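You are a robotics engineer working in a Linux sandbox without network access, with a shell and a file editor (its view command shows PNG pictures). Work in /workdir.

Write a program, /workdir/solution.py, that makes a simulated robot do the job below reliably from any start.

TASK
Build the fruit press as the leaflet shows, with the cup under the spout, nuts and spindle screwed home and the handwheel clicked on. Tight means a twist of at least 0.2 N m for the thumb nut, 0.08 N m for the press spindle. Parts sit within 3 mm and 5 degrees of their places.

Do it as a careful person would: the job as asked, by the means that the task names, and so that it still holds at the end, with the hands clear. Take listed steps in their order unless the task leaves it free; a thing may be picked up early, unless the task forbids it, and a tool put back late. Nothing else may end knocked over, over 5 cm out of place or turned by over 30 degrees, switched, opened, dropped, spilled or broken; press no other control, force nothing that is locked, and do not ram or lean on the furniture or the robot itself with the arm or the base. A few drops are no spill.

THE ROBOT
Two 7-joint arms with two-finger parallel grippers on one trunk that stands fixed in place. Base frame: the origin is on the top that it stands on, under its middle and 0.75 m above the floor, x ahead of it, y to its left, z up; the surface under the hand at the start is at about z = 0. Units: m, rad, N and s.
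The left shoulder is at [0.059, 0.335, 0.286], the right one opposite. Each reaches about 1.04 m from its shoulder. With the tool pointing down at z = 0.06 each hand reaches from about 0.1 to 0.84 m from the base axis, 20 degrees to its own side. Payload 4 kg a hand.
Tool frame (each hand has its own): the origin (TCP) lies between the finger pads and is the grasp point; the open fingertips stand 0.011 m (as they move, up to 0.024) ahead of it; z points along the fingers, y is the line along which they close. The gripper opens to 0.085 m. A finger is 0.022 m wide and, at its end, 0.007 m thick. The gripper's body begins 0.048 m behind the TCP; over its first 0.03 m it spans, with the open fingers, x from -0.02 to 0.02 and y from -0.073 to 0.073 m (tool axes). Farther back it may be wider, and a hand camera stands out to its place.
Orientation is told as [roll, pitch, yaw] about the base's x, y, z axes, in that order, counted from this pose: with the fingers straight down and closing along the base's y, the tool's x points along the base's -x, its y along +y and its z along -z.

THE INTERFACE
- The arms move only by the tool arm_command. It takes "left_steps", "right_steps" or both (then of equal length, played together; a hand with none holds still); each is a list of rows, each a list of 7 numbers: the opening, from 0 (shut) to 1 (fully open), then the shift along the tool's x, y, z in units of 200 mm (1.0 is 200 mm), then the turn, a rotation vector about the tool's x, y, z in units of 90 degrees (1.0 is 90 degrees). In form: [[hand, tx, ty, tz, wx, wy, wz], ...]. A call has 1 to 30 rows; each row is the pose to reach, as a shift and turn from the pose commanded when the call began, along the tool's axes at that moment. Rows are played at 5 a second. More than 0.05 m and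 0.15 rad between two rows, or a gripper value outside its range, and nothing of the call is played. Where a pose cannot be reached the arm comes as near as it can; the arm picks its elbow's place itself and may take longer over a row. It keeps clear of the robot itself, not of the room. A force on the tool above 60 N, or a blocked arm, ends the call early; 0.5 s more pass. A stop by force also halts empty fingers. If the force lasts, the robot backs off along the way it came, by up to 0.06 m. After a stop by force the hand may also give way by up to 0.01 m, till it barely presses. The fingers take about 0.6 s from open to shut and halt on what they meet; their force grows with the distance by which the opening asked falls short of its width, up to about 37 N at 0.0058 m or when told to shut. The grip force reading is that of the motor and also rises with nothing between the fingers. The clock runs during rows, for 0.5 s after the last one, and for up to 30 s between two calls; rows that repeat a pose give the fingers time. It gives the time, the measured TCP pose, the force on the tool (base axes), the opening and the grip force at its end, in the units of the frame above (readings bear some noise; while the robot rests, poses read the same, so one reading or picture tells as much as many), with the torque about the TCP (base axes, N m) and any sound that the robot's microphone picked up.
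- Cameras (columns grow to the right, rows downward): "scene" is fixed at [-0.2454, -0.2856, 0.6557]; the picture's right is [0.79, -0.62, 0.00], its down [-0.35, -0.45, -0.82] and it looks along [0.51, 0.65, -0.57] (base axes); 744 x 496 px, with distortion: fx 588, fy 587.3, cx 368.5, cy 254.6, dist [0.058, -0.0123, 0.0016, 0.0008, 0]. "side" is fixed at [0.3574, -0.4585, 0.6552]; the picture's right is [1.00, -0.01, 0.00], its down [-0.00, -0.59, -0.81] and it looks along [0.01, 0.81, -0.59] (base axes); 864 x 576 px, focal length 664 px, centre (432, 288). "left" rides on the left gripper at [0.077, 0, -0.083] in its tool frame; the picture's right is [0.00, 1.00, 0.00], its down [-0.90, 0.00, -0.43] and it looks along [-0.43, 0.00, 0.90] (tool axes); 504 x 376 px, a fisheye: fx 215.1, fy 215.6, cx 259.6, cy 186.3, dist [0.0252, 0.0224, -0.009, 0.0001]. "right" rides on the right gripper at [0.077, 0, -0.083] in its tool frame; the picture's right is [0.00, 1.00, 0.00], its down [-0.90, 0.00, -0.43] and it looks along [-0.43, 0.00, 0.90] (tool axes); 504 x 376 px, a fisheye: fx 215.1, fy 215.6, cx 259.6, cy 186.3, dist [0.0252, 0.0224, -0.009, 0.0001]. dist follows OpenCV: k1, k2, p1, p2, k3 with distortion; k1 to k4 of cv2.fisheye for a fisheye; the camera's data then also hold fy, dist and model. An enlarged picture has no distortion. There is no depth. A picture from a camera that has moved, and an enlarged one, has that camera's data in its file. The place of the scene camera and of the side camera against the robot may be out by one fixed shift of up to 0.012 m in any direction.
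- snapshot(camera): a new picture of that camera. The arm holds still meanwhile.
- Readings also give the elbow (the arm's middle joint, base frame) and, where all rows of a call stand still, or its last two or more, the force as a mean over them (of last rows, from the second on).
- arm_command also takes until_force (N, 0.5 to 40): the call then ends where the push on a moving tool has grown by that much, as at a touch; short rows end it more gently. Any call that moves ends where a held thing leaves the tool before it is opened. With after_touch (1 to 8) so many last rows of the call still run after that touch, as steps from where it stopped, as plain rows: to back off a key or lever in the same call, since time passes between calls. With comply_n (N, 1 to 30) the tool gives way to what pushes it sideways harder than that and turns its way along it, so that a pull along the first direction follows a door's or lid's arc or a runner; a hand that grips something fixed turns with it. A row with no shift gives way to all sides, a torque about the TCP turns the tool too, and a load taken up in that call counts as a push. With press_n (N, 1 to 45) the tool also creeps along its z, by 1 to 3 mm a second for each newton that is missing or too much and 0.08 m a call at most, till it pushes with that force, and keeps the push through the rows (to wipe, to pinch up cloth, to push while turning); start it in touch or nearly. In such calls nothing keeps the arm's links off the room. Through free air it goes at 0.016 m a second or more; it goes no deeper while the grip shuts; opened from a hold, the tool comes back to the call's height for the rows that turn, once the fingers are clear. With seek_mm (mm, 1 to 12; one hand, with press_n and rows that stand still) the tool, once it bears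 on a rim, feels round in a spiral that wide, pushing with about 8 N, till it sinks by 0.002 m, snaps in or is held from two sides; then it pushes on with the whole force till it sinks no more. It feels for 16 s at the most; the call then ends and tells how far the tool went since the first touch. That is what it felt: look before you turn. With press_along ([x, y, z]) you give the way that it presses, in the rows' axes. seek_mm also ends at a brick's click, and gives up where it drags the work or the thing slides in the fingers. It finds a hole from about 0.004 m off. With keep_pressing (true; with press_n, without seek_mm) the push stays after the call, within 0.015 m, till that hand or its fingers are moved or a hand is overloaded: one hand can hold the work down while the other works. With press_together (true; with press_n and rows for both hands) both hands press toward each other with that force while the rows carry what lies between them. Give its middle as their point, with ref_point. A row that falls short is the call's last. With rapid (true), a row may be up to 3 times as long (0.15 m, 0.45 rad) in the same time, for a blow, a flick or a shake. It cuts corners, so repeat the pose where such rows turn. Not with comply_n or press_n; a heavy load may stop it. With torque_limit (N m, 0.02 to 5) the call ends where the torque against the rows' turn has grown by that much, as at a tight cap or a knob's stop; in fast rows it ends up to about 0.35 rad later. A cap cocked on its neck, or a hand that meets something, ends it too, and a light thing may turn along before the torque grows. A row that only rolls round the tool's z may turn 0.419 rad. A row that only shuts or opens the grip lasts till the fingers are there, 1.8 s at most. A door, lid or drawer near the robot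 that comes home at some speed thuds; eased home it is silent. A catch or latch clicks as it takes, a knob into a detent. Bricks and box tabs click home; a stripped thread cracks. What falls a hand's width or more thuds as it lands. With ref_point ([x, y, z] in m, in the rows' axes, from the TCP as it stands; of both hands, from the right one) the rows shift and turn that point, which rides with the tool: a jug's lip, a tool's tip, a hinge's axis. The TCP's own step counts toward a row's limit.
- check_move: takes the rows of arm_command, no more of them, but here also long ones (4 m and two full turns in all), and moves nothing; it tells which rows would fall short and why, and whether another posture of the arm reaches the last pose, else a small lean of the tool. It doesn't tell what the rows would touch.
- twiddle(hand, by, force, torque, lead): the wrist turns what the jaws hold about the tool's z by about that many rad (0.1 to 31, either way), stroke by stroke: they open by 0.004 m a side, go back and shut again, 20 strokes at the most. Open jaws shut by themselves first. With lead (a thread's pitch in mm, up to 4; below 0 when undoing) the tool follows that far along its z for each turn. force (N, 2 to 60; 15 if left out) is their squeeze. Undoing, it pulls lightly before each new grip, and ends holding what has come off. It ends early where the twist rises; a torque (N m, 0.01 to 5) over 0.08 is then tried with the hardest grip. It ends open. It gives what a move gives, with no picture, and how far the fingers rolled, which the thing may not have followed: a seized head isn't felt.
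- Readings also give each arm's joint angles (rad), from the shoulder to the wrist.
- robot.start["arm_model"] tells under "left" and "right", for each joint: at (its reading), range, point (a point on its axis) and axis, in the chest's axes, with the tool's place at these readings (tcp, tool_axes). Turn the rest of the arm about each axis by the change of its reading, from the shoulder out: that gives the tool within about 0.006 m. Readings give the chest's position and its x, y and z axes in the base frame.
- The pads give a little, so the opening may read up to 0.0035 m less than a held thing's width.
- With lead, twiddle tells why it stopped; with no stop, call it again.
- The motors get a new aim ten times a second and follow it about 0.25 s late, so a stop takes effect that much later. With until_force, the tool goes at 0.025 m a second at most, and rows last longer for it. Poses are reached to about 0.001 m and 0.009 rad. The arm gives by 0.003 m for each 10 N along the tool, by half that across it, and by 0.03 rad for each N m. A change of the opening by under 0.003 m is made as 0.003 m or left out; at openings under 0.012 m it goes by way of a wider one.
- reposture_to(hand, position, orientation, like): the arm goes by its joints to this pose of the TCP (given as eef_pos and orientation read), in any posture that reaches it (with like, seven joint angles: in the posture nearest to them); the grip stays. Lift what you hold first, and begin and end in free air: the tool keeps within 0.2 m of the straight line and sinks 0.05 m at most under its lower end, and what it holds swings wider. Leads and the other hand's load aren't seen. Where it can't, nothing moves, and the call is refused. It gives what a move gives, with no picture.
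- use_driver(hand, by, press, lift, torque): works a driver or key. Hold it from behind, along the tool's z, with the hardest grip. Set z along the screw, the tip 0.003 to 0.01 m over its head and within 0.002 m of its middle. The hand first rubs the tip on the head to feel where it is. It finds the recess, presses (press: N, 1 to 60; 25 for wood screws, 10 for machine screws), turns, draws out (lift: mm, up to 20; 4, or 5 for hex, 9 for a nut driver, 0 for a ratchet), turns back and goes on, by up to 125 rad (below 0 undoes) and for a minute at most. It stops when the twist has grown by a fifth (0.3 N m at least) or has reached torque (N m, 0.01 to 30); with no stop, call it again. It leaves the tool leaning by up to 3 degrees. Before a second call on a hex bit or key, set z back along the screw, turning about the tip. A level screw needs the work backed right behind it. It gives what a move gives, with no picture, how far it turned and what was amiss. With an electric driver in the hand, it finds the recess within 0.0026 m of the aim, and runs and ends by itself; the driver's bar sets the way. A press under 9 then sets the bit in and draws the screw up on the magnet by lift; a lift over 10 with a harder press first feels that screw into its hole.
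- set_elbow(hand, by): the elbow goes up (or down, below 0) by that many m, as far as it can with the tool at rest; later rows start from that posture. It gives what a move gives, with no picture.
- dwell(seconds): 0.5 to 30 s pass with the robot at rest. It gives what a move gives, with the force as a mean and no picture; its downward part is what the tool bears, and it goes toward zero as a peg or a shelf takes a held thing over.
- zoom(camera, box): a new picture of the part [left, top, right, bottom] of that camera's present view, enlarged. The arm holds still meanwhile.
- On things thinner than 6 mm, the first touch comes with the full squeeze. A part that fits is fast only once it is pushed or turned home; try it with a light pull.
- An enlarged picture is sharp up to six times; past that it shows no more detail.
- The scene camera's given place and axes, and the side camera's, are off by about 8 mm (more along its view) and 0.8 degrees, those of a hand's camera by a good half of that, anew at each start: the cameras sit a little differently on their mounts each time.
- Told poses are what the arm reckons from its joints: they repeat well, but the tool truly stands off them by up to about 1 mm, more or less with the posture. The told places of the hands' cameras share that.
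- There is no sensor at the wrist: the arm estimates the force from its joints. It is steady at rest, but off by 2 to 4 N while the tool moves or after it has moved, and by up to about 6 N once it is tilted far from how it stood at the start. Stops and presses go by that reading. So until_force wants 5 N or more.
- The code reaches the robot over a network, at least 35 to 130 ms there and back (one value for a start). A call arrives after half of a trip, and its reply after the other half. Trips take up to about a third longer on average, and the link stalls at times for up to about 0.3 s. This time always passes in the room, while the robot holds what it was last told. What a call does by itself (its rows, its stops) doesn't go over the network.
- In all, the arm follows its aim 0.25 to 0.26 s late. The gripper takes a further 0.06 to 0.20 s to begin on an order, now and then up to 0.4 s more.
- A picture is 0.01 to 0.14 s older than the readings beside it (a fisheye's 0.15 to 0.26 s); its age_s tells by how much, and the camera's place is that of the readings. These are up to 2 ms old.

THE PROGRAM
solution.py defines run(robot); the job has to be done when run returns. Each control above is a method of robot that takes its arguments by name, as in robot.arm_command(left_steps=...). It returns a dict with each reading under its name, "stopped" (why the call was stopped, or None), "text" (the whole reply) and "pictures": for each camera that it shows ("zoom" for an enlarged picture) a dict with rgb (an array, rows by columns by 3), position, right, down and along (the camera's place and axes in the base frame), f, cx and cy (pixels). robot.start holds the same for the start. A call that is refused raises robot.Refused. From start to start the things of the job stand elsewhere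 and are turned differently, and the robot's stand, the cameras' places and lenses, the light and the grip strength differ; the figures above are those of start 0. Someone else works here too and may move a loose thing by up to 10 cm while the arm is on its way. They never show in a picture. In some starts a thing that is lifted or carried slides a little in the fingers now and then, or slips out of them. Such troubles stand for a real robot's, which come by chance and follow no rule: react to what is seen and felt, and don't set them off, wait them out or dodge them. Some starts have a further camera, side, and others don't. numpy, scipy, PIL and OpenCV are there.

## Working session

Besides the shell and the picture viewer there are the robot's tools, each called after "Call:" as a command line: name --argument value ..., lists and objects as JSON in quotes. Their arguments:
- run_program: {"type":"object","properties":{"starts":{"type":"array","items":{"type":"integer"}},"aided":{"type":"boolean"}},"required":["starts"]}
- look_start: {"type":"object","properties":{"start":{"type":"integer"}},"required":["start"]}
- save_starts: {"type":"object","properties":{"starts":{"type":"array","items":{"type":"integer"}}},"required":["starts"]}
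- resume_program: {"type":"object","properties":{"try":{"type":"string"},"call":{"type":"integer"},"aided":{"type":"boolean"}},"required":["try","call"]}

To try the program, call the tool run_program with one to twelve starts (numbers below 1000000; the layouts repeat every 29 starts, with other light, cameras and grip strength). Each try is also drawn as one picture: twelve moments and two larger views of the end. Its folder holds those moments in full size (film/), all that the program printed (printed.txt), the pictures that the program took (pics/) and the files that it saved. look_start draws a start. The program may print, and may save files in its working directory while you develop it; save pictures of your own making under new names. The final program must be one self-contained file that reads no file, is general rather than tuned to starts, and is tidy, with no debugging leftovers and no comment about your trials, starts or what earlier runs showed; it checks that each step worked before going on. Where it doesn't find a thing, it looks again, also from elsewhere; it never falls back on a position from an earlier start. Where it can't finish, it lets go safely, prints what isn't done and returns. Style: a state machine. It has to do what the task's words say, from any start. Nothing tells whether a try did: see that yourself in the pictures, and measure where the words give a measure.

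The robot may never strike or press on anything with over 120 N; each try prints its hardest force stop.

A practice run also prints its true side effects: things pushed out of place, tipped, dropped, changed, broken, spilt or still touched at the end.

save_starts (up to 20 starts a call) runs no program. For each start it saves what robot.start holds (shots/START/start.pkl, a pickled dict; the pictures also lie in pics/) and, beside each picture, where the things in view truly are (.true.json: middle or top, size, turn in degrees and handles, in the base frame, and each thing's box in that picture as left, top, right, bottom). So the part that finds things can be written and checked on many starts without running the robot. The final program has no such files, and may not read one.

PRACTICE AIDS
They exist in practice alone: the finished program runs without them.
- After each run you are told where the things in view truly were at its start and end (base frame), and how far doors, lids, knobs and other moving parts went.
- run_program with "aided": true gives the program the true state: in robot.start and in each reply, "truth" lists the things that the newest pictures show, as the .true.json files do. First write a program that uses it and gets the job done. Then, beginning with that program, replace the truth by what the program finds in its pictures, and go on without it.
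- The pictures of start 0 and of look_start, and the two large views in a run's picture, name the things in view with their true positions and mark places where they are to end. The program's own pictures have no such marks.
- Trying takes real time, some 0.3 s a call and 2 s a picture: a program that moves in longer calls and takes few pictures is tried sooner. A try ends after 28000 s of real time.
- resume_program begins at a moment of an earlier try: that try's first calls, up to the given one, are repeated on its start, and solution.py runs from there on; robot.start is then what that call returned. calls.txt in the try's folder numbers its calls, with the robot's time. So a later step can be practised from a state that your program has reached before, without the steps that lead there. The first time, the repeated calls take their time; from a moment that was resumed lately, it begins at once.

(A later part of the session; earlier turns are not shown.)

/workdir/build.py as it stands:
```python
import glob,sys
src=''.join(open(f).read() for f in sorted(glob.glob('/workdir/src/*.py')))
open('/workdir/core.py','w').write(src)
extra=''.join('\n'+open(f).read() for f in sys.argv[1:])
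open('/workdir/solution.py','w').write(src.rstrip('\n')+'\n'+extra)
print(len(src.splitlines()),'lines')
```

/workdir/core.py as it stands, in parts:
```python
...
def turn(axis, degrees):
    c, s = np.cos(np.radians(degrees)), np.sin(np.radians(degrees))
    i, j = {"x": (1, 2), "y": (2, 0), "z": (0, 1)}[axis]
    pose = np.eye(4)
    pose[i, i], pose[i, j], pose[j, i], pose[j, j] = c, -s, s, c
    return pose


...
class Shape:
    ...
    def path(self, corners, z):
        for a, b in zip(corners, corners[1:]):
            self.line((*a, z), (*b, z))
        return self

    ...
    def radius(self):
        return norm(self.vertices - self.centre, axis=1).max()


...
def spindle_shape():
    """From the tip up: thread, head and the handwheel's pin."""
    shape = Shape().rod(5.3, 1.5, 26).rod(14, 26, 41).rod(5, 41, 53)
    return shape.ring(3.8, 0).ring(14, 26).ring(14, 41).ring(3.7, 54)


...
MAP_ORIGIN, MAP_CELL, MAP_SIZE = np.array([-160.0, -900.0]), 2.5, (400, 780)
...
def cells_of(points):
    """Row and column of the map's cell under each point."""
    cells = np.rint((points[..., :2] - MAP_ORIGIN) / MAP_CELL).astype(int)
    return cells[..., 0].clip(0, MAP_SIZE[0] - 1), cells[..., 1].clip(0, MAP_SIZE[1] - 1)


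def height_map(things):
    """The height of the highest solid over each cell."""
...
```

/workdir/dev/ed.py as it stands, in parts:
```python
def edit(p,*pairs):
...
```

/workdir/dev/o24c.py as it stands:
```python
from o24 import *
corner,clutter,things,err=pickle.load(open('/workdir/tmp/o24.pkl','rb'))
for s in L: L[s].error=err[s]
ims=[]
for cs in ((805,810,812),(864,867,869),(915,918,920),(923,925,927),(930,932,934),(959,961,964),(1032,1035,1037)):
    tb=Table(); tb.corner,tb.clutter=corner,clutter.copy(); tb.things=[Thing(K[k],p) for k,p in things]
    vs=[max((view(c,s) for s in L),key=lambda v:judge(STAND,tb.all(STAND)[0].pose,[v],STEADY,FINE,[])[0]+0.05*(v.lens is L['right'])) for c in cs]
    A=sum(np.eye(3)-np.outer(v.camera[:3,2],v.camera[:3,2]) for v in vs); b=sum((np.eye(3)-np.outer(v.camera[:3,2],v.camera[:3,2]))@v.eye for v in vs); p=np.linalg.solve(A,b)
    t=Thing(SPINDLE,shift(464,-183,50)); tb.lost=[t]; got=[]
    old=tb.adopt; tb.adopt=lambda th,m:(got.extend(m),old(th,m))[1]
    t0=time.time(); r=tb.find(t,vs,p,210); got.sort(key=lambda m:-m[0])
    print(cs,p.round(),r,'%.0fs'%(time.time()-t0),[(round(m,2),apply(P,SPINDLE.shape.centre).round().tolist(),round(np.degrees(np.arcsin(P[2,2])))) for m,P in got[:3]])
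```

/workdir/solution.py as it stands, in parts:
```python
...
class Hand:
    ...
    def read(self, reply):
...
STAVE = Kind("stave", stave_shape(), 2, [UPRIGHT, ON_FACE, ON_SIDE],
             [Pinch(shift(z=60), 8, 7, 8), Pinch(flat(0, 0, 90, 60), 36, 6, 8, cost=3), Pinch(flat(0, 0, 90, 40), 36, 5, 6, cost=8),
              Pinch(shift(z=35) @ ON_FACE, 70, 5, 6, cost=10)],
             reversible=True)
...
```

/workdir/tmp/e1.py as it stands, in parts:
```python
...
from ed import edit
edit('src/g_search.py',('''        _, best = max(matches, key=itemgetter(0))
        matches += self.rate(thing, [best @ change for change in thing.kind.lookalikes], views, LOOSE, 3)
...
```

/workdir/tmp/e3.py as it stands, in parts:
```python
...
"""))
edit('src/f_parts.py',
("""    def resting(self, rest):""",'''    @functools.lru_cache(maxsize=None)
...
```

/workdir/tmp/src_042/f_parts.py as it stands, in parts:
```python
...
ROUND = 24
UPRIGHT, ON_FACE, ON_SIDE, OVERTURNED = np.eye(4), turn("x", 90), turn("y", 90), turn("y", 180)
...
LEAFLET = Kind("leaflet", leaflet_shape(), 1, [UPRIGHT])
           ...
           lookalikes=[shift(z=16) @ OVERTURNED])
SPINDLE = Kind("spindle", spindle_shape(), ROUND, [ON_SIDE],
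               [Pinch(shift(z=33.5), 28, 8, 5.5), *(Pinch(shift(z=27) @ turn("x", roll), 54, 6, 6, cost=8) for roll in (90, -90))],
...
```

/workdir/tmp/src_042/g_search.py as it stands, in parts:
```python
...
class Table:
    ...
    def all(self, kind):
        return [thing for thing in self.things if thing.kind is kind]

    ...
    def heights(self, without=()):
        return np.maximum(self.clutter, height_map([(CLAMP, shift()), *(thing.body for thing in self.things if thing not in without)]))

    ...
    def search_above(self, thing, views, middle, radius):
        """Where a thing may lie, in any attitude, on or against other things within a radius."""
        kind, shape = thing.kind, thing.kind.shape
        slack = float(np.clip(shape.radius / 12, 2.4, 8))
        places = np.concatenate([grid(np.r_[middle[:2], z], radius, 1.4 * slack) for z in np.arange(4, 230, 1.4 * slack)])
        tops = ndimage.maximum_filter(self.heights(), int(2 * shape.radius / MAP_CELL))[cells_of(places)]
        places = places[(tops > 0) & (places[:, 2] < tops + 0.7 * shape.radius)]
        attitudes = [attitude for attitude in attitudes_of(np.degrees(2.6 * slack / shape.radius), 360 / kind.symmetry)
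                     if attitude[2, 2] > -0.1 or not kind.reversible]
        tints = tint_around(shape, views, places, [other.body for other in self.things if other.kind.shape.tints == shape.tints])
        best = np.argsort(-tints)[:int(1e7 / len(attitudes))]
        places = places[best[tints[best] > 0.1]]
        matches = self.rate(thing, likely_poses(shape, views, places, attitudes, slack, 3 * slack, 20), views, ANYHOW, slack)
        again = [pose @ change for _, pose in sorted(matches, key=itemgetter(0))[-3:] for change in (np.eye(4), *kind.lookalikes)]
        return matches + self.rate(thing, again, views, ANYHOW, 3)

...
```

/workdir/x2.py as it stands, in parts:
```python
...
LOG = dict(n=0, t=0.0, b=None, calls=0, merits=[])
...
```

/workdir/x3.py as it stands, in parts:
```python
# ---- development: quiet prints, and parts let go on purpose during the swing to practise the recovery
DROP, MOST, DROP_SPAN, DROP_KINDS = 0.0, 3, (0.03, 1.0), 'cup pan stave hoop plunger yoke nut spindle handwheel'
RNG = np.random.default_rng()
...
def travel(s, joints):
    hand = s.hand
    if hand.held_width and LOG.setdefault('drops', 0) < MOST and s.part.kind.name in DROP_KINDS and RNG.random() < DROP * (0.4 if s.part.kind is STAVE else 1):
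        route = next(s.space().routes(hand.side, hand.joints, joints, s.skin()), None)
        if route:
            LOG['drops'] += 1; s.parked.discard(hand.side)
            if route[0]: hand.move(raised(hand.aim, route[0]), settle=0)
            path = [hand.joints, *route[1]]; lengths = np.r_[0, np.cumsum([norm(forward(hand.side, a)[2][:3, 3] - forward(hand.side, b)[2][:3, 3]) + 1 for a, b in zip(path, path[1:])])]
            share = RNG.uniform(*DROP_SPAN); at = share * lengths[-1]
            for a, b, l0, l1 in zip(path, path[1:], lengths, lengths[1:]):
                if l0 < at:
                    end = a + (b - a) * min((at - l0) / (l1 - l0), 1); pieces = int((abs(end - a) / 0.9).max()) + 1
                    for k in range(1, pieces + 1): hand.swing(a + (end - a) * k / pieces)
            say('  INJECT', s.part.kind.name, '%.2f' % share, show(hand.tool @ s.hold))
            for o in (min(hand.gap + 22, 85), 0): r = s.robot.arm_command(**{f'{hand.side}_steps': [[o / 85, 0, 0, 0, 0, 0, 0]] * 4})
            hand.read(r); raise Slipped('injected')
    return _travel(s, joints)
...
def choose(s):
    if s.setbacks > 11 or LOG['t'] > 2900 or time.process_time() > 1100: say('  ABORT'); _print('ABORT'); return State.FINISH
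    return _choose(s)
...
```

```bash
cd /workdir; export OMP_NUM_THREADS=1 OPENCV_FOR_THREADS_NUM=1; cp -r src tmp/src_043; python3 - <<'E'
import sys; sys.path.insert(0,'dev')
from ed import edit
edit('src/g_search.py',
('''        """Where a thing may lie, in any attitude, on or against other things within a radius."""''',
 '''        """Where a thing may lie within a radius in any attitude, also on or against other things; on a leaflet there are only drawings."""'''),
('''        tops = ndimage.maximum_filter(self.heights(), int(2 * shape.radius / MAP_CELL))[cells_of(places)]
        places = places[(tops > 0) & (places[:, 2] < tops + 0.7 * shape.radius)]
''','''        leaflets = self.all(LEAFLET)
        tops = ndimage.maximum_filter(self.heights(without=leaflets), int(2 * shape.radius / MAP_CELL))
        tops[height_map([leaflet.body for leaflet in leaflets]) > 0] = -shape.radius
        places = places[places[:, 2] < tops[cells_of(places)] + 0.7 * shape.radius]
'''))
E
python3 build.py src_run.py; cd dev; python3 o24c.py; cd ..; python3 - <<'E'
import sys; sys.path.insert(0,'dev')
from ed import edit
edit('src/f_parts.py',('spindle_shape(), ROUND, [ON_SIDE],','spindle_shape(), ROUND, [ON_SIDE, turn("y", 70.5)],'))
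E
python3 build.py src_run.py; cd dev; python3 o24c.py
```

```text
2121 lines
(805, 810, 812) [ 464. -181.   33.] True 19s [(np.float64(0.74), [459.0, -193.0, 11.0], 19), (np.float64(0.68), [459.0, -194.0, 10.0], 11), (np.float64(0.67), [458.0, -193.0, 10.0], 17)]
(864, 867, 869) [ 457. -194.   34.] True 19s [(np.float64(0.85), [458.0, -193.0, 9.0], 19), (np.float64(0.85), [458.0, -193.0, 9.0], 19), (np.float64(0.84), [458.0, -193.0, 9.0], 19)]
(915, 918, 920) [387.   9. 102.] False 19s [(np.float64(0.5), [456.0, -188.0, 11.0], 40), (np.float64(0.5), [457.0, -185.0, 11.0], 57), (np.float64(0.49), [455.0, -187.0, 13.0], 40)]
(923, 925, 927) [ 320. -244.   34.] True 18s [(np.float64(0.73), [457.0, -192.0, 8.0], 17), (np.float64(0.71), [458.0, -192.0, 8.0], 17), (np.float64(0.7), [458.0, -192.0, 8.0], 17)]
(930, 932, 934) [ 457. -194.   36.] True 17s [(np.float64(0.8), [458.0, -193.0, 9.0], 20), (np.float64(0.8), [458.0, -193.0, 9.0], 20), (np.float64(0.77), [458.0, -193.0, 9.0], 18)]
(959, 961, 964) [573.  76.  25.] True 17s [(np.float64(0.56), [437.0, 15.0, 109.0], -66), (np.float64(0.52), [437.0, 15.0, 109.0], -66), (np.float64(0.5), [444.0, -22.0, 182.0], 72)]
(1032, 1035, 1037) [577. -16.  25.] True 16s [(np.float64(0.83), [457.0, -193.0, 11.0], 19), (np.float64(0.76), [459.0, -192.0, 13.0], 16), (np.float64(0.62), [456.0, -188.0, 15.0], 37)]
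2121 lines
(805, 810, 812) [ 464. -181.   33.] True 19s [(np.float64(0.74), [459.0, -193.0, 11.0], 19), (np.float64(0.71), [459.0, -193.0, 12.0], 19), (np.float64(0.68), [459.0, -194.0, 10.0], 11)]
(864, 867, 869) [ 457. -194.   34.] True 17s [(np.float64(0.85), [458.0, -193.0, 9.0], 19), (np.float64(0.85), [458.0, -193.0, 9.0], 19), (np.float64(0.84), [458.0, -193.0, 9.0], 19)]
(915, 918, 920) [387.   9. 102.] True 18s [(np.float64(0.66), [457.0, -190.0, 12.0], 19), (np.float64(0.5), [456.0, -188.0, 11.0], 40), (np.float64(0.5), [457.0, -185.0, 11.0], 57)]
(923, 925, 927) [ 320. -244.   34.] True 18s [(np.float64(0.73), [457.0, -192.0, 8.0], 17), (np.float64(0.71), [458.0, -192.0, 8.0], 17), (np.float64(0.7), [458.0, -192.0, 8.0], 17)]
(930, 932, 934) [ 457. -194.   36.] True 18s [(np.float64(0.8), [458.0, -193.0, 9.0], 20), (np.float64(0.8), [458.0, -193.0, 9.0], 20), (np.float64(0.77), [458.0, -193.0, 9.0], 18)]
(959, 961, 964) [573.  76.  25.] True 15s [(np.float64(0.56), [437.0, 15.0, 109.0], -66), (np.float64(0.52), [437.0, 15.0, 109.0], -66), (np.float64(0.5), [444.0, -22.0, 182.0], 72)]
(1032, 1035, 1037) [577. -16.  25.] True 16s [(np.float64(0.83), [457.0, -193.0, 11.0], 19), (np.float64(0.76), [459.0, -192.0, 13.0], 16), (np.float64(0.69), [458.0, -191.0, 13.0], 19)]
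```

```bash
cd /workdir; rm -rf runs/043_start{20,21,22,23,25,26,27,28,50,51}/pics; for f in runs/0{33,34,35,36,37,38,39,40,41,42}*/log.txt; do awk -v f=$f '/REVIEW|SEARCH/{s=1} /TAKE_STOCK|SURVEY/{s=0} /adopt True/&&s{a=$0; next} a&&/measure/{match(a,/adopt True.*next/); print substr(f,6,12), substr(a,RSTART+11,RLENGTH-16), "=>", $6,$7,$8; a=""}' $f; done 2>/dev/null | awk '{gsub(/\[ */,"[ "); print}' | awk '$3<0.72' | cut -c1-150 | head -70; cat dev/sum.sh dev/ev.sh
```

```text
034_start43/ nut 0.62 [ 414.5  -6.4 195.3   2.6   3.5 148.7] => nut OK 0.61
034_start43/ nut 0.68 [ 298.9 -139.4   24.4  114.5   85.3  136. ] => nut OK 0.87
034_start43/ nut 0.69 [ 287.5 -136.7   24.  -148.8   89.5 -152.5] => nut OK 0.84
036_start46/ spindle 0.67 [ 258.8  -54.4   13.5 -177.9   90.   -13.2] => spindle OK 0.87
036_start66/ stave 0.68 [ 386.   93.8   3.   89.6  -2.7 -89.1] => stave OK 1.00
037_start13/ nut 0.57 [ 361.9  -25.1  197.4   -4.4   11.1 -120.5] => nut OK 0.56
037_start13/ nut 0.57 [ 358.7 139.2 196.3 179.    0.2 111.3] => nut OK 0.89
037_start13/ nut 0.64 [ 562.3  498.9   16.   180.     0.  -180. ] => nut OK 0.94
037_start15/ spindle 0.64 [ 413.5  42.   66.9   0.3   1.9  79.3] => spindle FAIL 0.09
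037_start18/ cup 0.61 [ 421.   705.5   37.4   34.8   87.3 -101.8] => cup OK 0.86
037_start18/ cup 0.59 [ 370.6 683.9  38.2 161.2  67.3   1.8] => cup OK 0.55
037_start5/l stave 0.65 [ 534.5 -64.2   9.9  84.8  48.6 175.1] => stave OK 0.98
038_start88/ hoop 0.69 [ 186.1 148.5  -0.7  -0.   -0.   32.6] => hoop OK 0.99
038_start94/ handwheel 0.71 [ 487.5 -193.2   -0.4   -0.     0.    -0. ] => handwheel OK 0.86
039_start101 hoop 0.64 [ 416.  276.5  20.2  -3.9  10.7 -62. ] => hoop OK 0.65
039_start38/ hoop 0.69 [ 266.2  128.5   15.3 -180.    -0.  -161.5] => hoop OK 0.89
039_start38/ hoop 0.70 [ 267.9  117.9   15.7 -180.    -0.  -171.9] => hoop OK 0.92
039_start38/ hoop 0.68 [ 245.1  123.    14.9 -180.    -0.  -136.8] => hoop OK 0.84
040_start95/ hoop 0.62 [ 565.7  188.   150.3  167.1  -73.  -166.6] => hoop FAIL 0.37
042_start116 spindle 0.68 [ 528.6  -8.1  12.7   1.8  90.  121.8] => spindle OK 0.90
042_start119 stave 0.67 [ 441.5 -182.2    3.5   90.     0.   -89.7] => stave OK 1.00
042_start119 spindle 0.71 [ 389.8 -135.6   13.2   -0.6   90.  -123.6] => spindle OK 0.94
#!/bin/bash
# sum.sh RUNPREFIX : anomalies per start
for d in /workdir/runs/$1*; do echo "== $(basename $d) $(grep END $d/log.txt | cut -c1-24)"; 
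awk '/ plan /{k=$5; n[k]++; if(n[k]>1||/RELAY/) printf "%s plan %s#%d %s%s; ",$1,k,n[k],$6,(/RELAY/?" RELAY":"")}
/EXC|REFUSED|FAIL|SEEK|INJECT|Error|SEARCH/{s=$0; gsub(/ +/," ",s); sub(/ c[0-9]+ cpu[0-9]+\]/,"",s); sub(/ d \[.*/,"",s); printf "%s; ",substr(s,1,90)}
/ adopt / && $1!=first && first!=""{printf "%s adopt %s %s %s; ",$1,$5,$6,$7} /TAKE_STOCK/{first=$1}
/ (measure|held|base) .* OK 0\.[5]/{printf "%s %s %s %s; ",$4,$5,$6,$8}' $d/log.txt | cut -c1-${2:-900}; echo; done
#!/bin/bash
# ev.sh RUN [from-pattern] [lines]: the main events after a pattern
awk -v p="${2:-INJECT}" '$0~p{on=1} on' /workdir/runs/*$1/log.txt | grep -E "INJECT|EXC|adopt|plan |FAIL|REFUSED|SEEK|SEARCH|REVIEW|views|stop .*limit|blocked|Error" | grep -v "print" | sed -E 's/ c[0-9]+ cpu/ /; s/ +/ /g; s/-0\. /0 /g; s/ 0\. / 0 /g; s/\.[0-9]( |\])/\1/g; s/ d \[[^]]*\]//; s/\. / /g' | cut -c1-${4:-150} | head -${3:-30}
```

```bash
cd /workdir; python3 - <<'E'
s=open('x3.py').read()
s=s.replace("DROP, MOST, DROP_SPAN, DROP_KINDS = 0.0, 3, (0.03, 1.0), 'cup pan stave hoop plunger yoke nut spindle handwheel'",
"MOST, DROP_SPAN, CHANCE = 5, (-0.15, 1.0), dict(plunger=0.4, yoke=0.4, nut=0.25, spindle=0.6, handwheel=0.6)")
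s=s.replace("s.part.kind.name in DROP_KINDS and RNG.random() < DROP * (0.4 if s.part.kind is STAVE else 1):","RNG.random() < CHANCE.get(s.part.kind.name, 0):")
s=s.replace("LOG['drops'] += 1; s.parked.discard(hand.side)\n            if route[0]: hand","LOG['drops'] += 1; s.parked.discard(hand.side); CHANCE[s.part.kind.name] *= 0.5; share = RNG.uniform(*DROP_SPAN)\n            if route[0] and share > 0: hand")
s=s.replace("share = RNG.uniform(*DROP_SPAN); at =","at =")
s=s.replace("s.setbacks > 11 or LOG['t'] > 2900 or time.process_time() > 1100","s.setbacks > 13 or LOG['t'] > 3200 or time.process_time() > 1100")
open('x7.py','w').write(s)
E
sed -n 1,24p x7.py; python3 build.py x2.py x7.py; python3 -m py_compile solution.py
```

```text
# ---- development: quiet prints, and parts let go on purpose during the swing to practise the recovery
MOST, DROP_SPAN, CHANCE = 5, (-0.15, 1.0), dict(plunger=0.4, yoke=0.4, nut=0.25, spindle=0.6, handwheel=0.6)
RNG = np.random.default_rng()
_print = print
def print(*a): say('  print', *a); (_print(*a) if 'ot done' in a[0] or 'built' in a[0] or 'Traceback' in a[0] or 'Error' in a[0] else None)
_travel = Builder.travel
def travel(s, joints):
    hand = s.hand
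    if hand.held_width and LOG.setdefault('drops', 0) < MOST and RNG.random() < CHANCE.get(s.part.kind.name, 0):
        route = next(s.space().routes(hand.side, hand.joints, joints, s.skin()), None)
        if route:
            LOG['drops'] += 1; s.parked.discard(hand.side); CHANCE[s.part.kind.name] *= 0.5; share = RNG.uniform(*DROP_SPAN)
            if route[0] and share > 0: hand.move(raised(hand.aim, route[0]), settle=0)
            path = [hand.joints, *route[1]]; lengths = np.r_[0, np.cumsum([norm(forward(hand.side, a)[2][:3, 3] - forward(hand.side, b)[2][:3, 3]) + 1 for a, b in zip(path, path[1:])])]
            at = share * lengths[-1]
            for a, b, l0, l1 in zip(path, path[1:], lengths, lengths[1:]):
                if l0 < at:
                    end = a + (b - a) * min((at - l0) / (l1 - l0), 1); pieces = int((abs(end - a) / 0.9).max()) + 1
                    for k in range(1, pieces + 1): hand.swing(a + (end - a) * k / pieces)
            say('  INJECT', s.part.kind.name, '%.2f' % share, show(hand.tool @ s.hold))
            for o in (min(hand.gap + 22, 85), 0): r = s.robot.arm_command(**{f'{hand.side}_steps': [[o / 85, 0, 0, 0, 0, 0, 0]] * 4})
            hand.read(r); raise Slipped('injected')
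    return _travel(s, joints)
2121 lines
```

Call:
run_program --starts '[78,79,80,81,82,83,84,85,86,63,71,76]'

```text
start 78: the program ran to its end; ended at 2903 s after 1446 calls; force stops 0; side effects: none; picture: runs/044_start78/film.png
truly, at the start (base frame, m): press stand middle [0.39, 0.006, 0.101], turned -88.0 degrees; juice cup middle [0.346, 0.376, 0.02], turned 52.0 degrees; juice pan middle [0.411, 0.217, 0.012], turned -6.0 degrees; oak stave middle [0.268, -0.159, 0.047], turned -91.0 degrees; oak stave middle [0.266, -0.231, 0.047], turned -91.0 degrees; oak stave middle [0.308, -0.16, 0.047], turned -91.0 degrees; oak stave middle [0.306, -0.232, 0.047], turned -91.0 degrees; oak stave middle [0.348, -0.161, 0.047], turned -91.0 degrees; oak stave middle [0.346, -0.233, 0.047], turned -91.0 degrees; basket hoop middle [0.222, 0.309, 0.008], turned 89.0 degrees; press plunger middle [0.456, -0.162, 0.039], turned 81.0 degrees; press yoke middle [0.209, -0.007, 0.01], turned 80.0 degrees; thumb nut middle [0.106, 0.013, 0.008], turned -39.0 degrees; thumb nut middle [0.301, -0.315, 0.008], turned 58.0 degrees; press spindle middle [0.188, -0.144, 0.014], turned 13.0 degrees; handwheel middle [0.548, -0.278, 0.009], turned -27.0 degrees
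truly, at the end (base frame, m): press stand middle [0.39, 0.005, 0.101], turned -88.0 degrees; juice cup middle [0.324, 0.004, 0.033], turned 38.0 degrees; juice pan middle [0.407, 0.007, 0.072], turned -89.0 degrees; oak stave middle [0.454, -0.011, 0.099], turned -119.0 degrees; oak stave middle [0.385, 0.027, 0.099], turned -118.0 degrees; oak stave middle [0.419, 0.048, 0.099], turned 1.0 degrees; oak stave middle [0.386, -0.013, 0.099], turned -59.0 degrees; oak stave middle [0.421, -0.032, 0.099], turned 1.0 degrees; oak stave middle [0.453, 0.028, 0.099], turned -59.0 degrees; basket hoop middle [0.421, 0.008, 0.129], turned 91.0 degrees; press plunger middle [0.421, 0.008, 0.115], turned 85.0 degrees; press yoke middle [0.419, 0.007, 0.176], turned -88.0 degrees; thumb nut middle [0.417, 0.089, 0.19], turned -177.0 degrees; thumb nut middle [0.422, -0.077, 0.19], turned 53.0 degrees; press spindle middle [0.419, 0.007, 0.187], turned 31.0 degrees; handwheel middle [0.419, 0.007, 0.211], turned 8.0 degrees
The fruit press is built.

start 79: the program ran to its end; ended at 1968 s after 968 calls; force stops 0; side effects: none; picture: runs/044_start79/film.png
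truly, at the start (base frame, m): press stand middle [0.345, 0.398, 0.101], turned -91.0 degrees; juice cup middle [0.33, 0.716, 0.02], turned 82.0 degrees; juice pan middle [0.418, 0.601, 0.012], turned -94.0 degrees; oak stave middle [0.265, 0.224, 0.047], turned -80.0 degrees; oak stave middle [0.278, 0.153, 0.047], turned -80.0 degrees; oak stave middle [0.305, 0.231, 0.047], turned -80.0 degrees; oak stave middle [0.317, 0.16, 0.047], turned -80.0 degrees; oak stave middle [0.344, 0.238, 0.047], turned -80.0 degrees; oak stave middle [0.357, 0.167, 0.047], turned -80.0 degrees; basket hoop middle [0.123, 0.634, 0.008], turned -14.0 degrees; press plunger middle [0.144, 0.181, 0.039], turned 139.0 degrees; press yoke middle [0.18, 0.397, 0.01], turned 73.0 degrees; thumb nut middle [0.275, 0.644, 0.008], turned -155.0 degrees; thumb nut middle [0.255, 0.08, 0.008], turned -37.0 degrees; press spindle middle [0.491, 0.044, 0.014], turned -49.0 degrees; handwheel middle [0.535, 0.146, 0.009], turned -95.0 degrees
truly, at the end (base frame, m): press stand middle [0.345, 0.398, 0.101], turned -91.0 degrees; juice cup middle [0.279, 0.398, 0.033], turned 28.0 degrees; juice pan middle [0.363, 0.398, 0.072], turned -90.0 degrees; oak stave middle [0.41, 0.377, 0.099], turned 59.0 degrees; oak stave middle [0.341, 0.417, 0.099], turned 60.0 degrees; oak stave middle [0.375, 0.438, 0.099], turned 0.0 degrees; oak stave middle [0.342, 0.377, 0.099], turned -60.0 degrees; oak stave middle [0.375, 0.358, 0.099], turned 0.0 degrees; oak stave middle [0.41, 0.418, 0.099], turned -60.0 degrees; basket hoop middle [0.376, 0.398, 0.129], turned -30.0 degrees; press plunger middle [0.374, 0.398, 0.115], turned 83.0 degrees; press yoke middle [0.375, 0.397, 0.176], turned 90.0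 degrees; thumb nut middle [0.376, 0.48, 0.19], turned 156.0 degrees; thumb nut middle [0.374, 0.314, 0.19], turned -4.0 degrees; press spindle middle [0.375, 0.397, 0.187], turned 141.0 degrees; handwheel middle [0.462, 0.322, 0.013], turned -130.0 degrees
Not done: handwheel

start 80: the program ran to its end; ended at 2106 s after 982 calls; force stops 0; side effects: none; picture: runs/044_start80/film.png
truly, at the start (base frame, m): press stand middle [0.375, 0.024, 0.101], turned -92.0 degrees; juice cup middle [0.257, 0.352, 0.02], turned -58.0 degrees; juice pan middle [0.433, 0.264, 0.012], turned -83.0 degrees; oak stave middle [0.181, -0.174, 0.047], turned -86.0 degrees; oak stave middle [0.186, -0.246, 0.047], turned -86.0 degrees; oak stave middle [0.22, -0.171, 0.047], turned -86.0 degrees; oak stave middle [0.226, -0.243, 0.047], turned -86.0 degrees; oak stave middle [0.26, -0.168, 0.047], turned -86.0 degrees; oak stave middle [0.265, -0.24, 0.047], turned -86.0 degrees; basket hoop middle [0.273, 0.21, 0.008], turned -87.0 degrees; press plunger middle [0.368, -0.166, 0.039], turned -62.0 degrees; press yoke middle [0.227, 0.026, 0.01], turned -86.0 degrees; thumb nut middle [0.085, 0.016, 0.008], turned 27.0 degrees; thumb nut middle [0.494, -0.169, 0.008], turned -45.0 degrees; press spindle middle [0.338, -0.291, 0.014], turned 127.0 degrees; handwheel middle [0.567, -0.281, 0.009], turned -134.0 degrees
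truly, at the end (base frame, m): press stand middle [0.374, 0.024, 0.101], turned -92.0 degrees; juice cup middle [0.309, 0.026, 0.033], turned -135.0 degrees; juice pan middle [0.391, 0.022, 0.072], turned -92.0 degrees; oak stave middle [0.439, 0.04, 0.099], turned -62.0 degrees; oak stave middle [0.37, 0.042, 0.099], turned -122.0 degrees; oak stave middle [0.405, 0.061, 0.099], turned 179.0 degrees; oak stave middle [0.369, 0.003, 0.099], turned -62.0 degrees; oak stave middle [0.403, -0.019, 0.099], turned 179.0 degrees; oak stave middle [0.437, 0.0, 0.099], turned -122.0 degrees; basket hoop middle [0.404, 0.022, 0.129], turned -92.0 degrees; press plunger middle [0.405, 0.02, 0.115], turned -66.0 degrees; press yoke middle [0.405, 0.023, 0.176], turned -92.0 degrees; thumb nut middle [0.407, 0.105, 0.19], turned -117.0 degrees; thumb nut middle [0.402, -0.06, 0.19], turned -84.0 degrees; press spindle middle [0.405, 0.023, 0.187], turned 137.0 degrees; handwheel middle [0.505, 0.018, 0.009], turned 5.0 degrees
Not done: handwheel

start 81: the program ran to its end; ended at 2104 s after 981 calls; force stops 0; side effects: none; picture: runs/044_start81/film.png
truly, at the start (base frame, m): press stand middle [0.402, 0.008, 0.101], turned -92.0 degrees; juice cup middle [0.308, 0.45, 0.02], turned -71.0 degrees; juice pan middle [0.42, 0.203, 0.012], turned -77.0 degrees; oak stave middle [0.26, -0.175, 0.047], turned -91.0 degrees; oak stave middle [0.259, -0.247, 0.047], turned -91.0 degrees; oak stave middle [0.3, -0.175, 0.047], turned -91.0 degrees; oak stave middle [0.299, -0.247, 0.047], turned -91.0 degrees; oak stave middle [0.34, -0.176, 0.047], turned -91.0 degrees; oak stave middle [0.339, -0.248, 0.047], turned -91.0 degrees; basket hoop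 middle [0.15, 0.173, 0.008], turned 55.0 degrees; press plunger middle [0.432, -0.176, 0.039], turned -84.0 degrees; press yoke middle [0.188, 0.003, 0.01], turned 38.0 degrees; thumb nut middle [0.187, -0.17, 0.008], turned -103.0 degrees; thumb nut middle [0.181, -0.312, 0.008], turned 86.0 degrees; press spindle middle [0.556, -0.307, 0.014], turned 71.0 degrees; handwheel middle [0.515, -0.24, 0.009], turned -90.0 degrees
truly, at the end (base frame, m): press stand middle [0.402, 0.008, 0.101], turned -92.0 degrees; juice cup middle [0.336, 0.01, 0.033], turned -13.0 degrees; juice pan middle [0.419, 0.008, 0.072], turned -91.0 degrees; oak stave middle [0.466, -0.014, 0.099], turned -121.0 degrees; oak stave middle [0.398, 0.028, 0.099], turned -121.0 degrees; oak stave middle [0.433, 0.048, 0.099], turned -1.0 degrees; oak stave middle [0.398, -0.012, 0.099], turned -61.0 degrees; oak stave middle [0.431, -0.032, 0.099], turned -1.0 degrees; oak stave middle [0.467, 0.026, 0.099], turned -61.0 degrees; basket hoop middle [0.432, 0.008, 0.129], turned 28.0 degrees; press plunger middle [0.432, 0.008, 0.115], turned -50.0 degrees; press yoke middle [0.432, 0.008, 0.176], turned -92.0 degrees; thumb nut middle [0.429, -0.076, 0.19], turned -95.0 degrees; thumb nut middle [0.435, 0.09, 0.19], turned 32.0 degrees; press spindle middle [0.432, 0.008, 0.187], turned 124.0 degrees; handwheel middle [0.432, 0.008, 0.211], turned 36.0 degrees
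The fruit press is built.

start 82: the program ran to its end; ended at 2125 s after 1009 calls; force stops 0; side effects: none; picture: runs/044_start82/film.png
truly, at the start (base frame, m): press stand middle [0.388, 0.009, 0.101], turned -91.0 degrees; juice cup middle [0.399, 0.326, 0.02], turned -105.0 degrees; juice pan middle [0.414, 0.2, 0.012], turned -99.0 degrees; oak stave middle [0.276, -0.214, 0.047], turned -82.0 degrees; oak stave middle [0.285, -0.285, 0.047], turned -82.0 degrees; oak stave middle [0.316, -0.208, 0.047], turned -82.0 degrees; oak stave middle [0.325, -0.28, 0.047], turned -82.0 degrees; oak stave middle [0.355, -0.203, 0.047], turned -82.0 degrees; oak stave middle [0.365, -0.275, 0.047], turned -82.0 degrees; basket hoop middle [0.196, 0.291, 0.008], turned 88.0 degrees; press plunger middle [0.506, -0.368, 0.039], turned 94.0 degrees; press yoke middle [0.242, 0.107, 0.01], turned -93.0 degrees; thumb nut middle [0.154, 0.168, 0.008], turned -124.0 degrees; thumb nut middle [0.179, -0.221, 0.008], turned 153.0 degrees; press spindle middle [0.464, -0.183, 0.014], turned -52.0 degrees; handwheel middle [0.589, -0.246, 0.009], turned 8.0 degrees
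truly, at the end (base frame, m): press stand middle [0.388, 0.009, 0.101], turned -90.0 degrees; juice cup middle [0.322, 0.009, 0.033], turned -105.0 degrees; juice pan middle [0.405, 0.009, 0.072], turned -90.0 degrees; oak stave middle [0.452, -0.011, 0.099], turned -120.0 degrees; oak stave middle [0.384, 0.029, 0.099], turned -120.0 degrees; oak stave middle [0.418, 0.048, 0.099], turned 0.0 degrees; oak stave middle [0.383, -0.011, 0.099], turned -60.0 degrees; oak stave middle [0.418, -0.031, 0.099], turned 0.0 degrees; oak stave middle [0.453, 0.029, 0.099], turned -60.0 degrees; basket hoop middle [0.417, 0.01, 0.129], turned -150.0 degrees; press plunger middle [0.417, 0.009, 0.115], turned 137.0 degrees; press yoke middle [0.418, 0.01, 0.176], turned -90.0 degrees; thumb nut middle [0.419, 0.092, 0.19], turned -174.0 degrees; thumb nut middle [0.418, -0.074, 0.19], turned 157.0 degrees; press spindle middle [0.418, 0.01, 0.187], turned -172.0 degrees; handwheel middle [0.418, 0.01, 0.211], turned -67.0 degrees
The fruit press is built.

start 83: the program ran to its end; ended at 1741 s after 854 calls; force stops 0; side effects: none; picture: runs/044_start83/film.png
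truly, at the start (base frame, m): press stand middle [0.383, 0.017, 0.101], turned -89.0 degrees; juice cup middle [0.219, 0.385, 0.02], turned -151.0 degrees; juice pan middle [0.379, 0.238, 0.012], turned -88.0 degrees; oak stave middle [0.232, -0.17, 0.047], turned -83.0 degrees; oak stave middle [0.24, -0.241, 0.047], turned -83.0 degrees; oak stave middle [0.272, -0.165, 0.047], turned -83.0 degrees; oak stave middle [0.28, -0.236, 0.047], turned -83.0 degrees; oak stave middle [0.311, -0.16, 0.047], turned -83.0 degrees; oak stave middle [0.32, -0.232, 0.047], turned -83.0 degrees; basket hoop middle [0.164, 0.186, 0.008], turned -39.0 degrees; press plunger middle [0.474, -0.156, 0.039], turned -6.0 degrees; press yoke middle [0.195, -0.006, 0.01], turned 105.0 degrees; thumb nut middle [0.307, 0.099, 0.008], turned -83.0 degrees; thumb nut middle [0.375, -0.148, 0.008], turned -22.0 degrees; press spindle middle [0.596, -0.323, 0.014], turned 91.0 degrees; handwheel middle [0.529, -0.272, 0.009], turned -58.0 degrees
truly, at the end (base frame, m): press stand middle [0.382, 0.017, 0.101], turned -89.0 degrees; juice cup middle [0.318, 0.017, 0.033], turned 128.0 degrees; juice pan middle [0.399, 0.017, 0.072], turned -89.0 degrees; oak stave middle [0.446, 0.038, 0.099], turned -58.0 degrees; oak stave middle [0.377, 0.036, 0.099], turned -119.0 degrees; oak stave middle [0.411, 0.057, 0.099], turned 2.0 degrees; oak stave middle [0.378, -0.003, 0.099], turned -59.0 degrees; oak stave middle [0.413, -0.023, 0.099], turned 1.0 degrees; oak stave middle [0.447, -0.002, 0.099], turned -119.0 degrees; basket hoop middle [0.412, 0.017, 0.129], turned -90.0 degrees; press plunger middle [0.412, 0.017, 0.115], turned -17.0 degrees; press yoke middle [0.413, 0.017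, 0.176], turned 91.0 degrees; thumb nut middle [0.411, 0.101, 0.19], turned 149.0 degrees; thumb nut middle [0.413, -0.065, 0.19], turned -28.0 degrees; press spindle middle [0.413, 0.017, 0.187], turned -37.0 degrees; handwheel middle [0.413, 0.017, 0.211], turned -19.0 degrees
The fruit press is built.

start 84: the program ran to its end; ended at 1565 s after 809 calls; force stops 0; side effects: none; picture: runs/044_start84/film.png
truly, at the start (base frame, m): press stand middle [0.345, -0.023, 0.101], turned -85.0 degrees; juice cup middle [0.235, 0.309, 0.02], turned 171.0 degrees; juice pan middle [0.376, 0.209, 0.012], turned 140.0 degrees; oak stave middle [0.205, -0.194, 0.047], turned -91.0 degrees; oak stave middle [0.204, -0.266, 0.047], turned -91.0 degrees; oak stave middle [0.245, -0.195, 0.047], turned -91.0 degrees; oak stave middle [0.244, -0.267, 0.047], turned -91.0 degrees; oak stave middle [0.285, -0.196, 0.047], turned -91.0 degrees; oak stave middle [0.284, -0.268, 0.047], turned -91.0 degrees; basket hoop middle [0.191, 0.155, 0.008], turned -90.0 degrees; press plunger middle [0.378, -0.23, 0.039], turned -107.0 degrees; press yoke middle [0.178, -0.035, 0.01], turned -84.0 degrees; thumb nut middle [0.152, 0.284, 0.008], turned 82.0 degrees; thumb nut middle [0.097, -0.033, 0.008], turned -88.0 degrees; press spindle middle [0.455, -0.413, 0.014], turned 153.0 degrees; handwheel middle [0.096, -0.172, 0.009], turned -21.0 degrees
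truly, at the end (base frame, m): press stand middle [0.345, -0.023, 0.101], turned -85.0 degrees; juice cup middle [0.279, -0.03, 0.033], turned 124.0 degrees; juice pan middle [0.362, -0.022, 0.072], turned -85.0 degrees; oak stave middle [0.411, -0.038, 0.099], turned -115.0 degrees; oak stave middle [0.339, -0.005, 0.099], turned -115.0 degrees; oak stave middle [0.371, 0.018, 0.099], turned -175.0 degrees; oak stave middle [0.343, -0.044, 0.099], turned -55.0 degrees; oak stave middle [0.379, -0.061, 0.099], turned -174.0 degrees; oak stave middle [0.408, 0.001, 0.099], turned -55.0 degrees; basket hoop middle [0.376, -0.021, 0.129], turned -84.0 degrees; press plunger middle [0.376, -0.022, 0.115], turned -94.0 degrees; press yoke middle [0.375, -0.02, 0.176], turned -84.0 degrees; thumb nut middle [0.367, 0.062, 0.19], turned 98.0 degrees; thumb nut middle [0.383, -0.103, 0.19], turned 17.0 degrees; press spindle middle [0.375, -0.02, 0.187], turned -83.0 degrees; handwheel middle [0.375, -0.02, 0.211], turned 1.0 degrees
The fruit press is built.

start 85: the program ran to its end; ended at 2348 s after 1116 calls; force stops 0; side effects: none; picture: runs/044_start85/film.png
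truly, at the start (base frame, m): press stand middle [0.375, 0.007, 0.101], turned 177.0 degrees; juice cup middle [0.276, 0.339, 0.02], turned -139.0 degrees; juice pan middle [0.443, 0.323, 0.012], turned 167.0 degrees; oak stave middle [0.265, -0.211, 0.047], turned -83.0 degrees; oak stave middle [0.273, -0.282, 0.047], turned -83.0 degrees; oak stave middle [0.304, -0.206, 0.047], turned -83.0 degrees; oak stave middle [0.313, -0.277, 0.047], turned -83.0 degrees; oak stave middle [0.344, -0.201, 0.047], turned -83.0 degrees; oak stave middle [0.353, -0.272, 0.047], turned -83.0 degrees; basket hoop middle [0.284, 0.231, 0.008], turned -86.0 degrees; press plunger middle [0.439, -0.154, 0.039], turned -87.0 degrees; press yoke middle [0.226, -0.019, 0.01], turned -89.0 degrees; thumb nut middle [0.115, 0.13, 0.008], turned -149.0 degrees; thumb nut middle [0.203, 0.131, 0.008], turned -76.0 degrees; press spindle middle [0.492, -0.255, 0.014], turned 168.0 degrees; handwheel middle [0.624, -0.28, 0.009], turned 72.0 degrees
truly, at the end (base frame, m): press stand middle [0.375, 0.007, 0.101], turned 177.0 degrees; juice cup middle [0.379, 0.073, 0.033], turned -126.0 degrees; juice pan middle [0.375, -0.01, 0.072], turned 177.0 degrees; oak stave middle [0.352, -0.056, 0.099], turned -33.0 degrees; oak stave middle [0.395, 0.01, 0.099], turned -33.0 degrees; oak stave middle [0.414, -0.025, 0.099], turned -93.0 degrees; oak stave middle [0.356, 0.012, 0.099], turned 27.0 degrees; oak stave middle [0.334, -0.021, 0.099], turned -93.0 degrees; oak stave middle [0.392, -0.058, 0.099], turned -153.0 degrees; basket hoop middle [0.374, -0.024, 0.129], turned -123.0 degrees; press plunger middle [0.375, -0.024, 0.115], turned -72.0 degrees; press yoke middle [0.374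, -0.023, 0.176], turned -3.0 degrees; thumb nut middle [0.456, -0.028, 0.19], turned 143.0 degrees; thumb nut middle [0.29, -0.018, 0.19], turned -119.0 degrees; press spindle middle [0.374, -0.023, 0.187], turned -55.0 degrees; handwheel middle [0.374, -0.023, 0.211], turned -157.0 degrees
The fruit press is built.

start 86: the program ran to its end; ended at 1717 s after 879 calls; force stops 0; side effects: none; picture: runs/044_start86/film.png
truly, at the start (base frame, m): press stand middle [0.375, -0.001, 0.101], turned -91.0 degrees; juice cup middle [0.223, 0.297, 0.02], turned -19.0 degrees; juice pan middle [0.384, 0.226, 0.012], turned -95.0 degrees; oak stave middle [0.265, -0.159, 0.047], turned -88.0 degrees; oak stave middle [0.268, -0.231, 0.047], turned -88.0 degrees; oak stave middle [0.305, -0.158, 0.047], turned -88.0 degrees; oak stave middle [0.308, -0.23, 0.047], turned -88.0 degrees; oak stave middle [0.345, -0.157, 0.047], turned -88.0 degrees; oak stave middle [0.348, -0.229, 0.047], turned -88.0 degrees; basket hoop middle [0.133, 0.055, 0.008], turned -121.0 degrees; press plunger middle [0.443, -0.176, 0.039], turned -162.0 degrees; press yoke middle [0.114, -0.131, 0.01], turned 127.0 degrees; thumb nut middle [0.24, 0.17, 0.008], turned 159.0 degrees; thumb nut middle [0.238, -0.028, 0.008], turned -96.0 degrees; press spindle middle [0.33, -0.303, 0.014], turned -129.0 degrees; handwheel middle [0.511, -0.318, 0.009], turned 23.0 degrees
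truly, at the end (base frame, m): press stand middle [0.375, -0.001, 0.101], turned -91.0 degrees; juice cup middle [0.309, 0.001, 0.033], turned -81.0 degrees; juice pan middle [0.392, -0.001, 0.072], turned -90.0 degrees; oak stave middle [0.439, -0.021, 0.099], turned -120.0 degrees; oak stave middle [0.37, 0.019, 0.099], turned -120.0 degrees; oak stave middle [0.405, 0.04, 0.099], turned 0.0 degrees; oak stave middle [0.371, -0.02, 0.099], turned -60.0 degrees; oak stave middle [0.404, -0.04, 0.099], turned 0.0 degrees; oak stave middle [0.438, 0.02, 0.099], turned -60.0 degrees; basket hoop middle [0.405, 0.0, 0.129], turned -150.0 degrees; press plunger middle [0.405, 0.0, 0.115], turned 171.0 degrees; press yoke middle [0.405, -0.001, 0.176], turned 89.0 degrees; thumb nut middle [0.406, 0.082, 0.19], turned 95.0 degrees; thumb nut middle [0.403, -0.084, 0.19], turned -119.0 degrees; press spindle middle [0.405, -0.001, 0.187], turned -5.0 degrees; handwheel middle [0.405, -0.001, 0.211], turned 60.0 degrees
The fruit press is built.

start 63: the program ran to its end; ended at 1752 s after 927 calls; force stops 0; side effects: none; picture: runs/044_start63/film.png
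truly, at the start (base frame, m): press stand middle [0.407, 0.072, 0.101], turned -87.0 degrees; juice cup middle [0.194, 0.294, 0.02], turned -131.0 degrees; juice pan middle [0.447, 0.364, 0.012], turned 140.0 degrees; oak stave middle [0.262, -0.158, 0.047], turned -95.0 degrees; oak stave middle [0.256, -0.23, 0.047], turned -95.0 degrees; oak stave middle [0.302, -0.162, 0.047], turned -95.0 degrees; oak stave middle [0.296, -0.233, 0.047], turned -95.0 degrees; oak stave middle [0.342, -0.165, 0.047], turned -95.0 degrees; oak stave middle [0.336, -0.237, 0.047], turned -95.0 degrees; basket hoop middle [0.158, 0.15, 0.008], turned -81.0 degrees; press plunger middle [0.447, -0.131, 0.039], turned -91.0 degrees; press yoke middle [0.154, -0.106, 0.01], turned -109.0 degrees; thumb nut middle [0.164, 0.04, 0.008], turned -141.0 degrees; thumb nut middle [0.269, 0.036, 0.008], turned 114.0 degrees; press spindle middle [0.493, -0.244, 0.014], turned -35.0 degrees; handwheel middle [0.56, -0.362, 0.009], turned 116.0 degrees
truly, at the end (base frame, m): press stand middle [0.407, 0.072, 0.101], turned -87.0 degrees; juice cup middle [0.341, 0.069, 0.033], turned 165.0 degrees; juice pan middle [0.425, 0.073, 0.072], turned -86.0 degrees; oak stave middle [0.474, 0.057, 0.099], turned -115.0 degrees; oak stave middle [0.402, 0.091, 0.099], turned -116.0 degrees; oak stave middle [0.435, 0.114, 0.099], turned 5.0 degrees; oak stave middle [0.405, 0.052, 0.099], turned -55.0 degrees; oak stave middle [0.441, 0.035, 0.099], turned 4.0 degrees; oak stave middle [0.471, 0.097, 0.099], turned -55.0 degrees; basket hoop middle [0.438, 0.074, 0.129], turned -85.0 degrees; press plunger middle [0.439, 0.073, 0.115], turned -78.0 degrees; press yoke middle [0.437, 0.075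, 0.176], turned -87.0 degrees; thumb nut middle [0.433, 0.157, 0.19], turned 174.0 degrees; thumb nut middle [0.442, -0.009, 0.19], turned 84.0 degrees; press spindle middle [0.437, 0.075, 0.187], turned 108.0 degrees; handwheel middle [0.437, 0.075, 0.211], turned 172.0 degrees
The fruit press is built.

start 71: the program ran to its end; ended at 2346 s after 1090 calls; force stops 0; side effects: fp nut1 was dropped, not set down; fp plunger was dropped, not set down; fp yoke was dropped, not set down; fp spindle was dropped, not set down; picture: runs/044_start71/film.png
truly, at the start (base frame, m): press stand middle [0.327, 0.057, 0.101], turned -91.0 degrees; juice cup middle [0.122, 0.236, 0.02], turned 154.0 degrees; juice pan middle [0.292, 0.254, 0.012], turned 0.0 degrees; oak stave middle [0.242, -0.094, 0.047], turned -91.0 degrees; oak stave middle [0.241, -0.166, 0.047], turned -91.0 degrees; oak stave middle [0.282, -0.094, 0.047], turned -91.0 degrees; oak stave middle [0.281, -0.166, 0.047], turned -91.0 degrees; oak stave middle [0.322, -0.095, 0.047], turned -91.0 degrees; oak stave middle [0.321, -0.167, 0.047], turned -91.0 degrees; basket hoop middle [0.233, 0.443, 0.008], turned 82.0 degrees; press plunger middle [0.391, -0.113, 0.039], turned -178.0 degrees; press yoke middle [0.13, 0.003, 0.01], turned 59.0 degrees; thumb nut middle [0.183, 0.131, 0.008], turned -154.0 degrees; thumb nut middle [0.086, 0.163, 0.008], turned -60.0 degrees; press spindle middle [0.176, -0.195, 0.014], turned 175.0 degrees; handwheel middle [0.531, -0.258, 0.009], turned 175.0 degrees
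truly, at the end (base frame, m): press stand middle [0.327, 0.057, 0.101], turned -91.0 degrees; juice cup middle [0.26, 0.059, 0.033], turned 159.0 degrees; juice pan middle [0.345, 0.058, 0.072], turned -92.0 degrees; oak stave middle [0.391, 0.037, 0.099], turned -121.0 degrees; oak stave middle [0.324, 0.079, 0.099], turned -122.0 degrees; oak stave middle [0.358, 0.098, 0.099], turned -2.0 degrees; oak stave middle [0.323, 0.039, 0.099], turned -61.0 degrees; oak stave middle [0.356, 0.018, 0.099], turned 177.0 degrees; oak stave middle [0.392, 0.077, 0.099], turned -62.0 degrees; basket hoop middle [0.357, 0.058, 0.129], turned 28.0 degrees; press plunger middle [0.358, 0.059, 0.115], turned -178.0 degrees; press yoke middle [0.357, 0.058, 0.176], turned 89.0 degrees; thumb nut middle [0.355, -0.026, 0.19], turned 154.0 degrees; thumb nut middle [0.359, 0.14, 0.19], turned 132.0 degrees; press spindle middle [0.236, 0.008, 0.014], turned -69.0 degrees; handwheel middle [0.531, -0.258, 0.009], turned 175.0 degrees
ABORT
Not done: spindle, handwheel

start 76: the program ran to its end; ended at 2141 s after 958 calls; force stops 0; side effects: none; picture: runs/044_start76/film.png
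truly, at the start (base frame, m): press stand middle [0.352, 0.479, 0.101], turned -97.0 degrees; juice cup middle [0.449, 0.793, 0.02], turned -151.0 degrees; juice pan middle [0.37, 0.686, 0.012], turned -91.0 degrees; oak stave middle [0.21, 0.27, 0.047], turned -111.0 degrees; oak stave middle [0.184, 0.202, 0.047], turned -111.0 degrees; oak stave middle [0.247, 0.255, 0.047], turned -111.0 degrees; oak stave middle [0.221, 0.188, 0.047], turned -111.0 degrees; oak stave middle [0.284, 0.241, 0.047], turned -111.0 degrees; oak stave middle [0.259, 0.174, 0.047], turned -111.0 degrees; basket hoop middle [0.206, 0.67, 0.008], turned -88.0 degrees; press plunger middle [0.393, 0.294, 0.039], turned -117.0 degrees; press yoke middle [0.085, 0.499, 0.01], turned -30.0 degrees; thumb nut middle [0.193, 0.385, 0.008], turned -104.0 degrees; thumb nut middle [0.045, 0.614, 0.008], turned -80.0 degrees; press spindle middle [0.458, 0.116, 0.014], turned -96.0 degrees; handwheel middle [0.549, 0.206, 0.009], turned 80.0 degrees
truly, at the end (base frame, m): press stand middle [0.347, 0.481, 0.101], turned -93.0 degrees; juice cup middle [0.281, 0.484, 0.033], turned 169.0 degrees; juice pan middle [0.364, 0.481, 0.072], turned -93.0 degrees; oak stave middle [0.41, 0.459, 0.099], turned 57.0 degrees; oak stave middle [0.344, 0.501, 0.099], turned -123.0 degrees; oak stave middle [0.379, 0.52, 0.099], turned 177.0 degrees; oak stave middle [0.342, 0.462, 0.099], turned -63.0 degrees; oak stave middle [0.375, 0.441, 0.099], turned -3.0 degrees; oak stave middle [0.413, 0.498, 0.099], turned 117.0 degrees; basket hoop middle [0.378, 0.48, 0.129], turned -93.0 degrees; press plunger middle [0.378, 0.479, 0.115], turned -80.0 degrees; press yoke middle [0.377, 0.478, 0.176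], turned -93.0 degrees; thumb nut middle [0.372, 0.396, 0.19], turned -168.0 degrees; thumb nut middle [0.382, 0.562, 0.19], turned -152.0 degrees; press spindle middle [0.486, 0.545, 0.013], turned -111.0 degrees; handwheel middle [0.549, 0.206, 0.009], turned 80.0 degrees
Not done: spindle, handwheel
```

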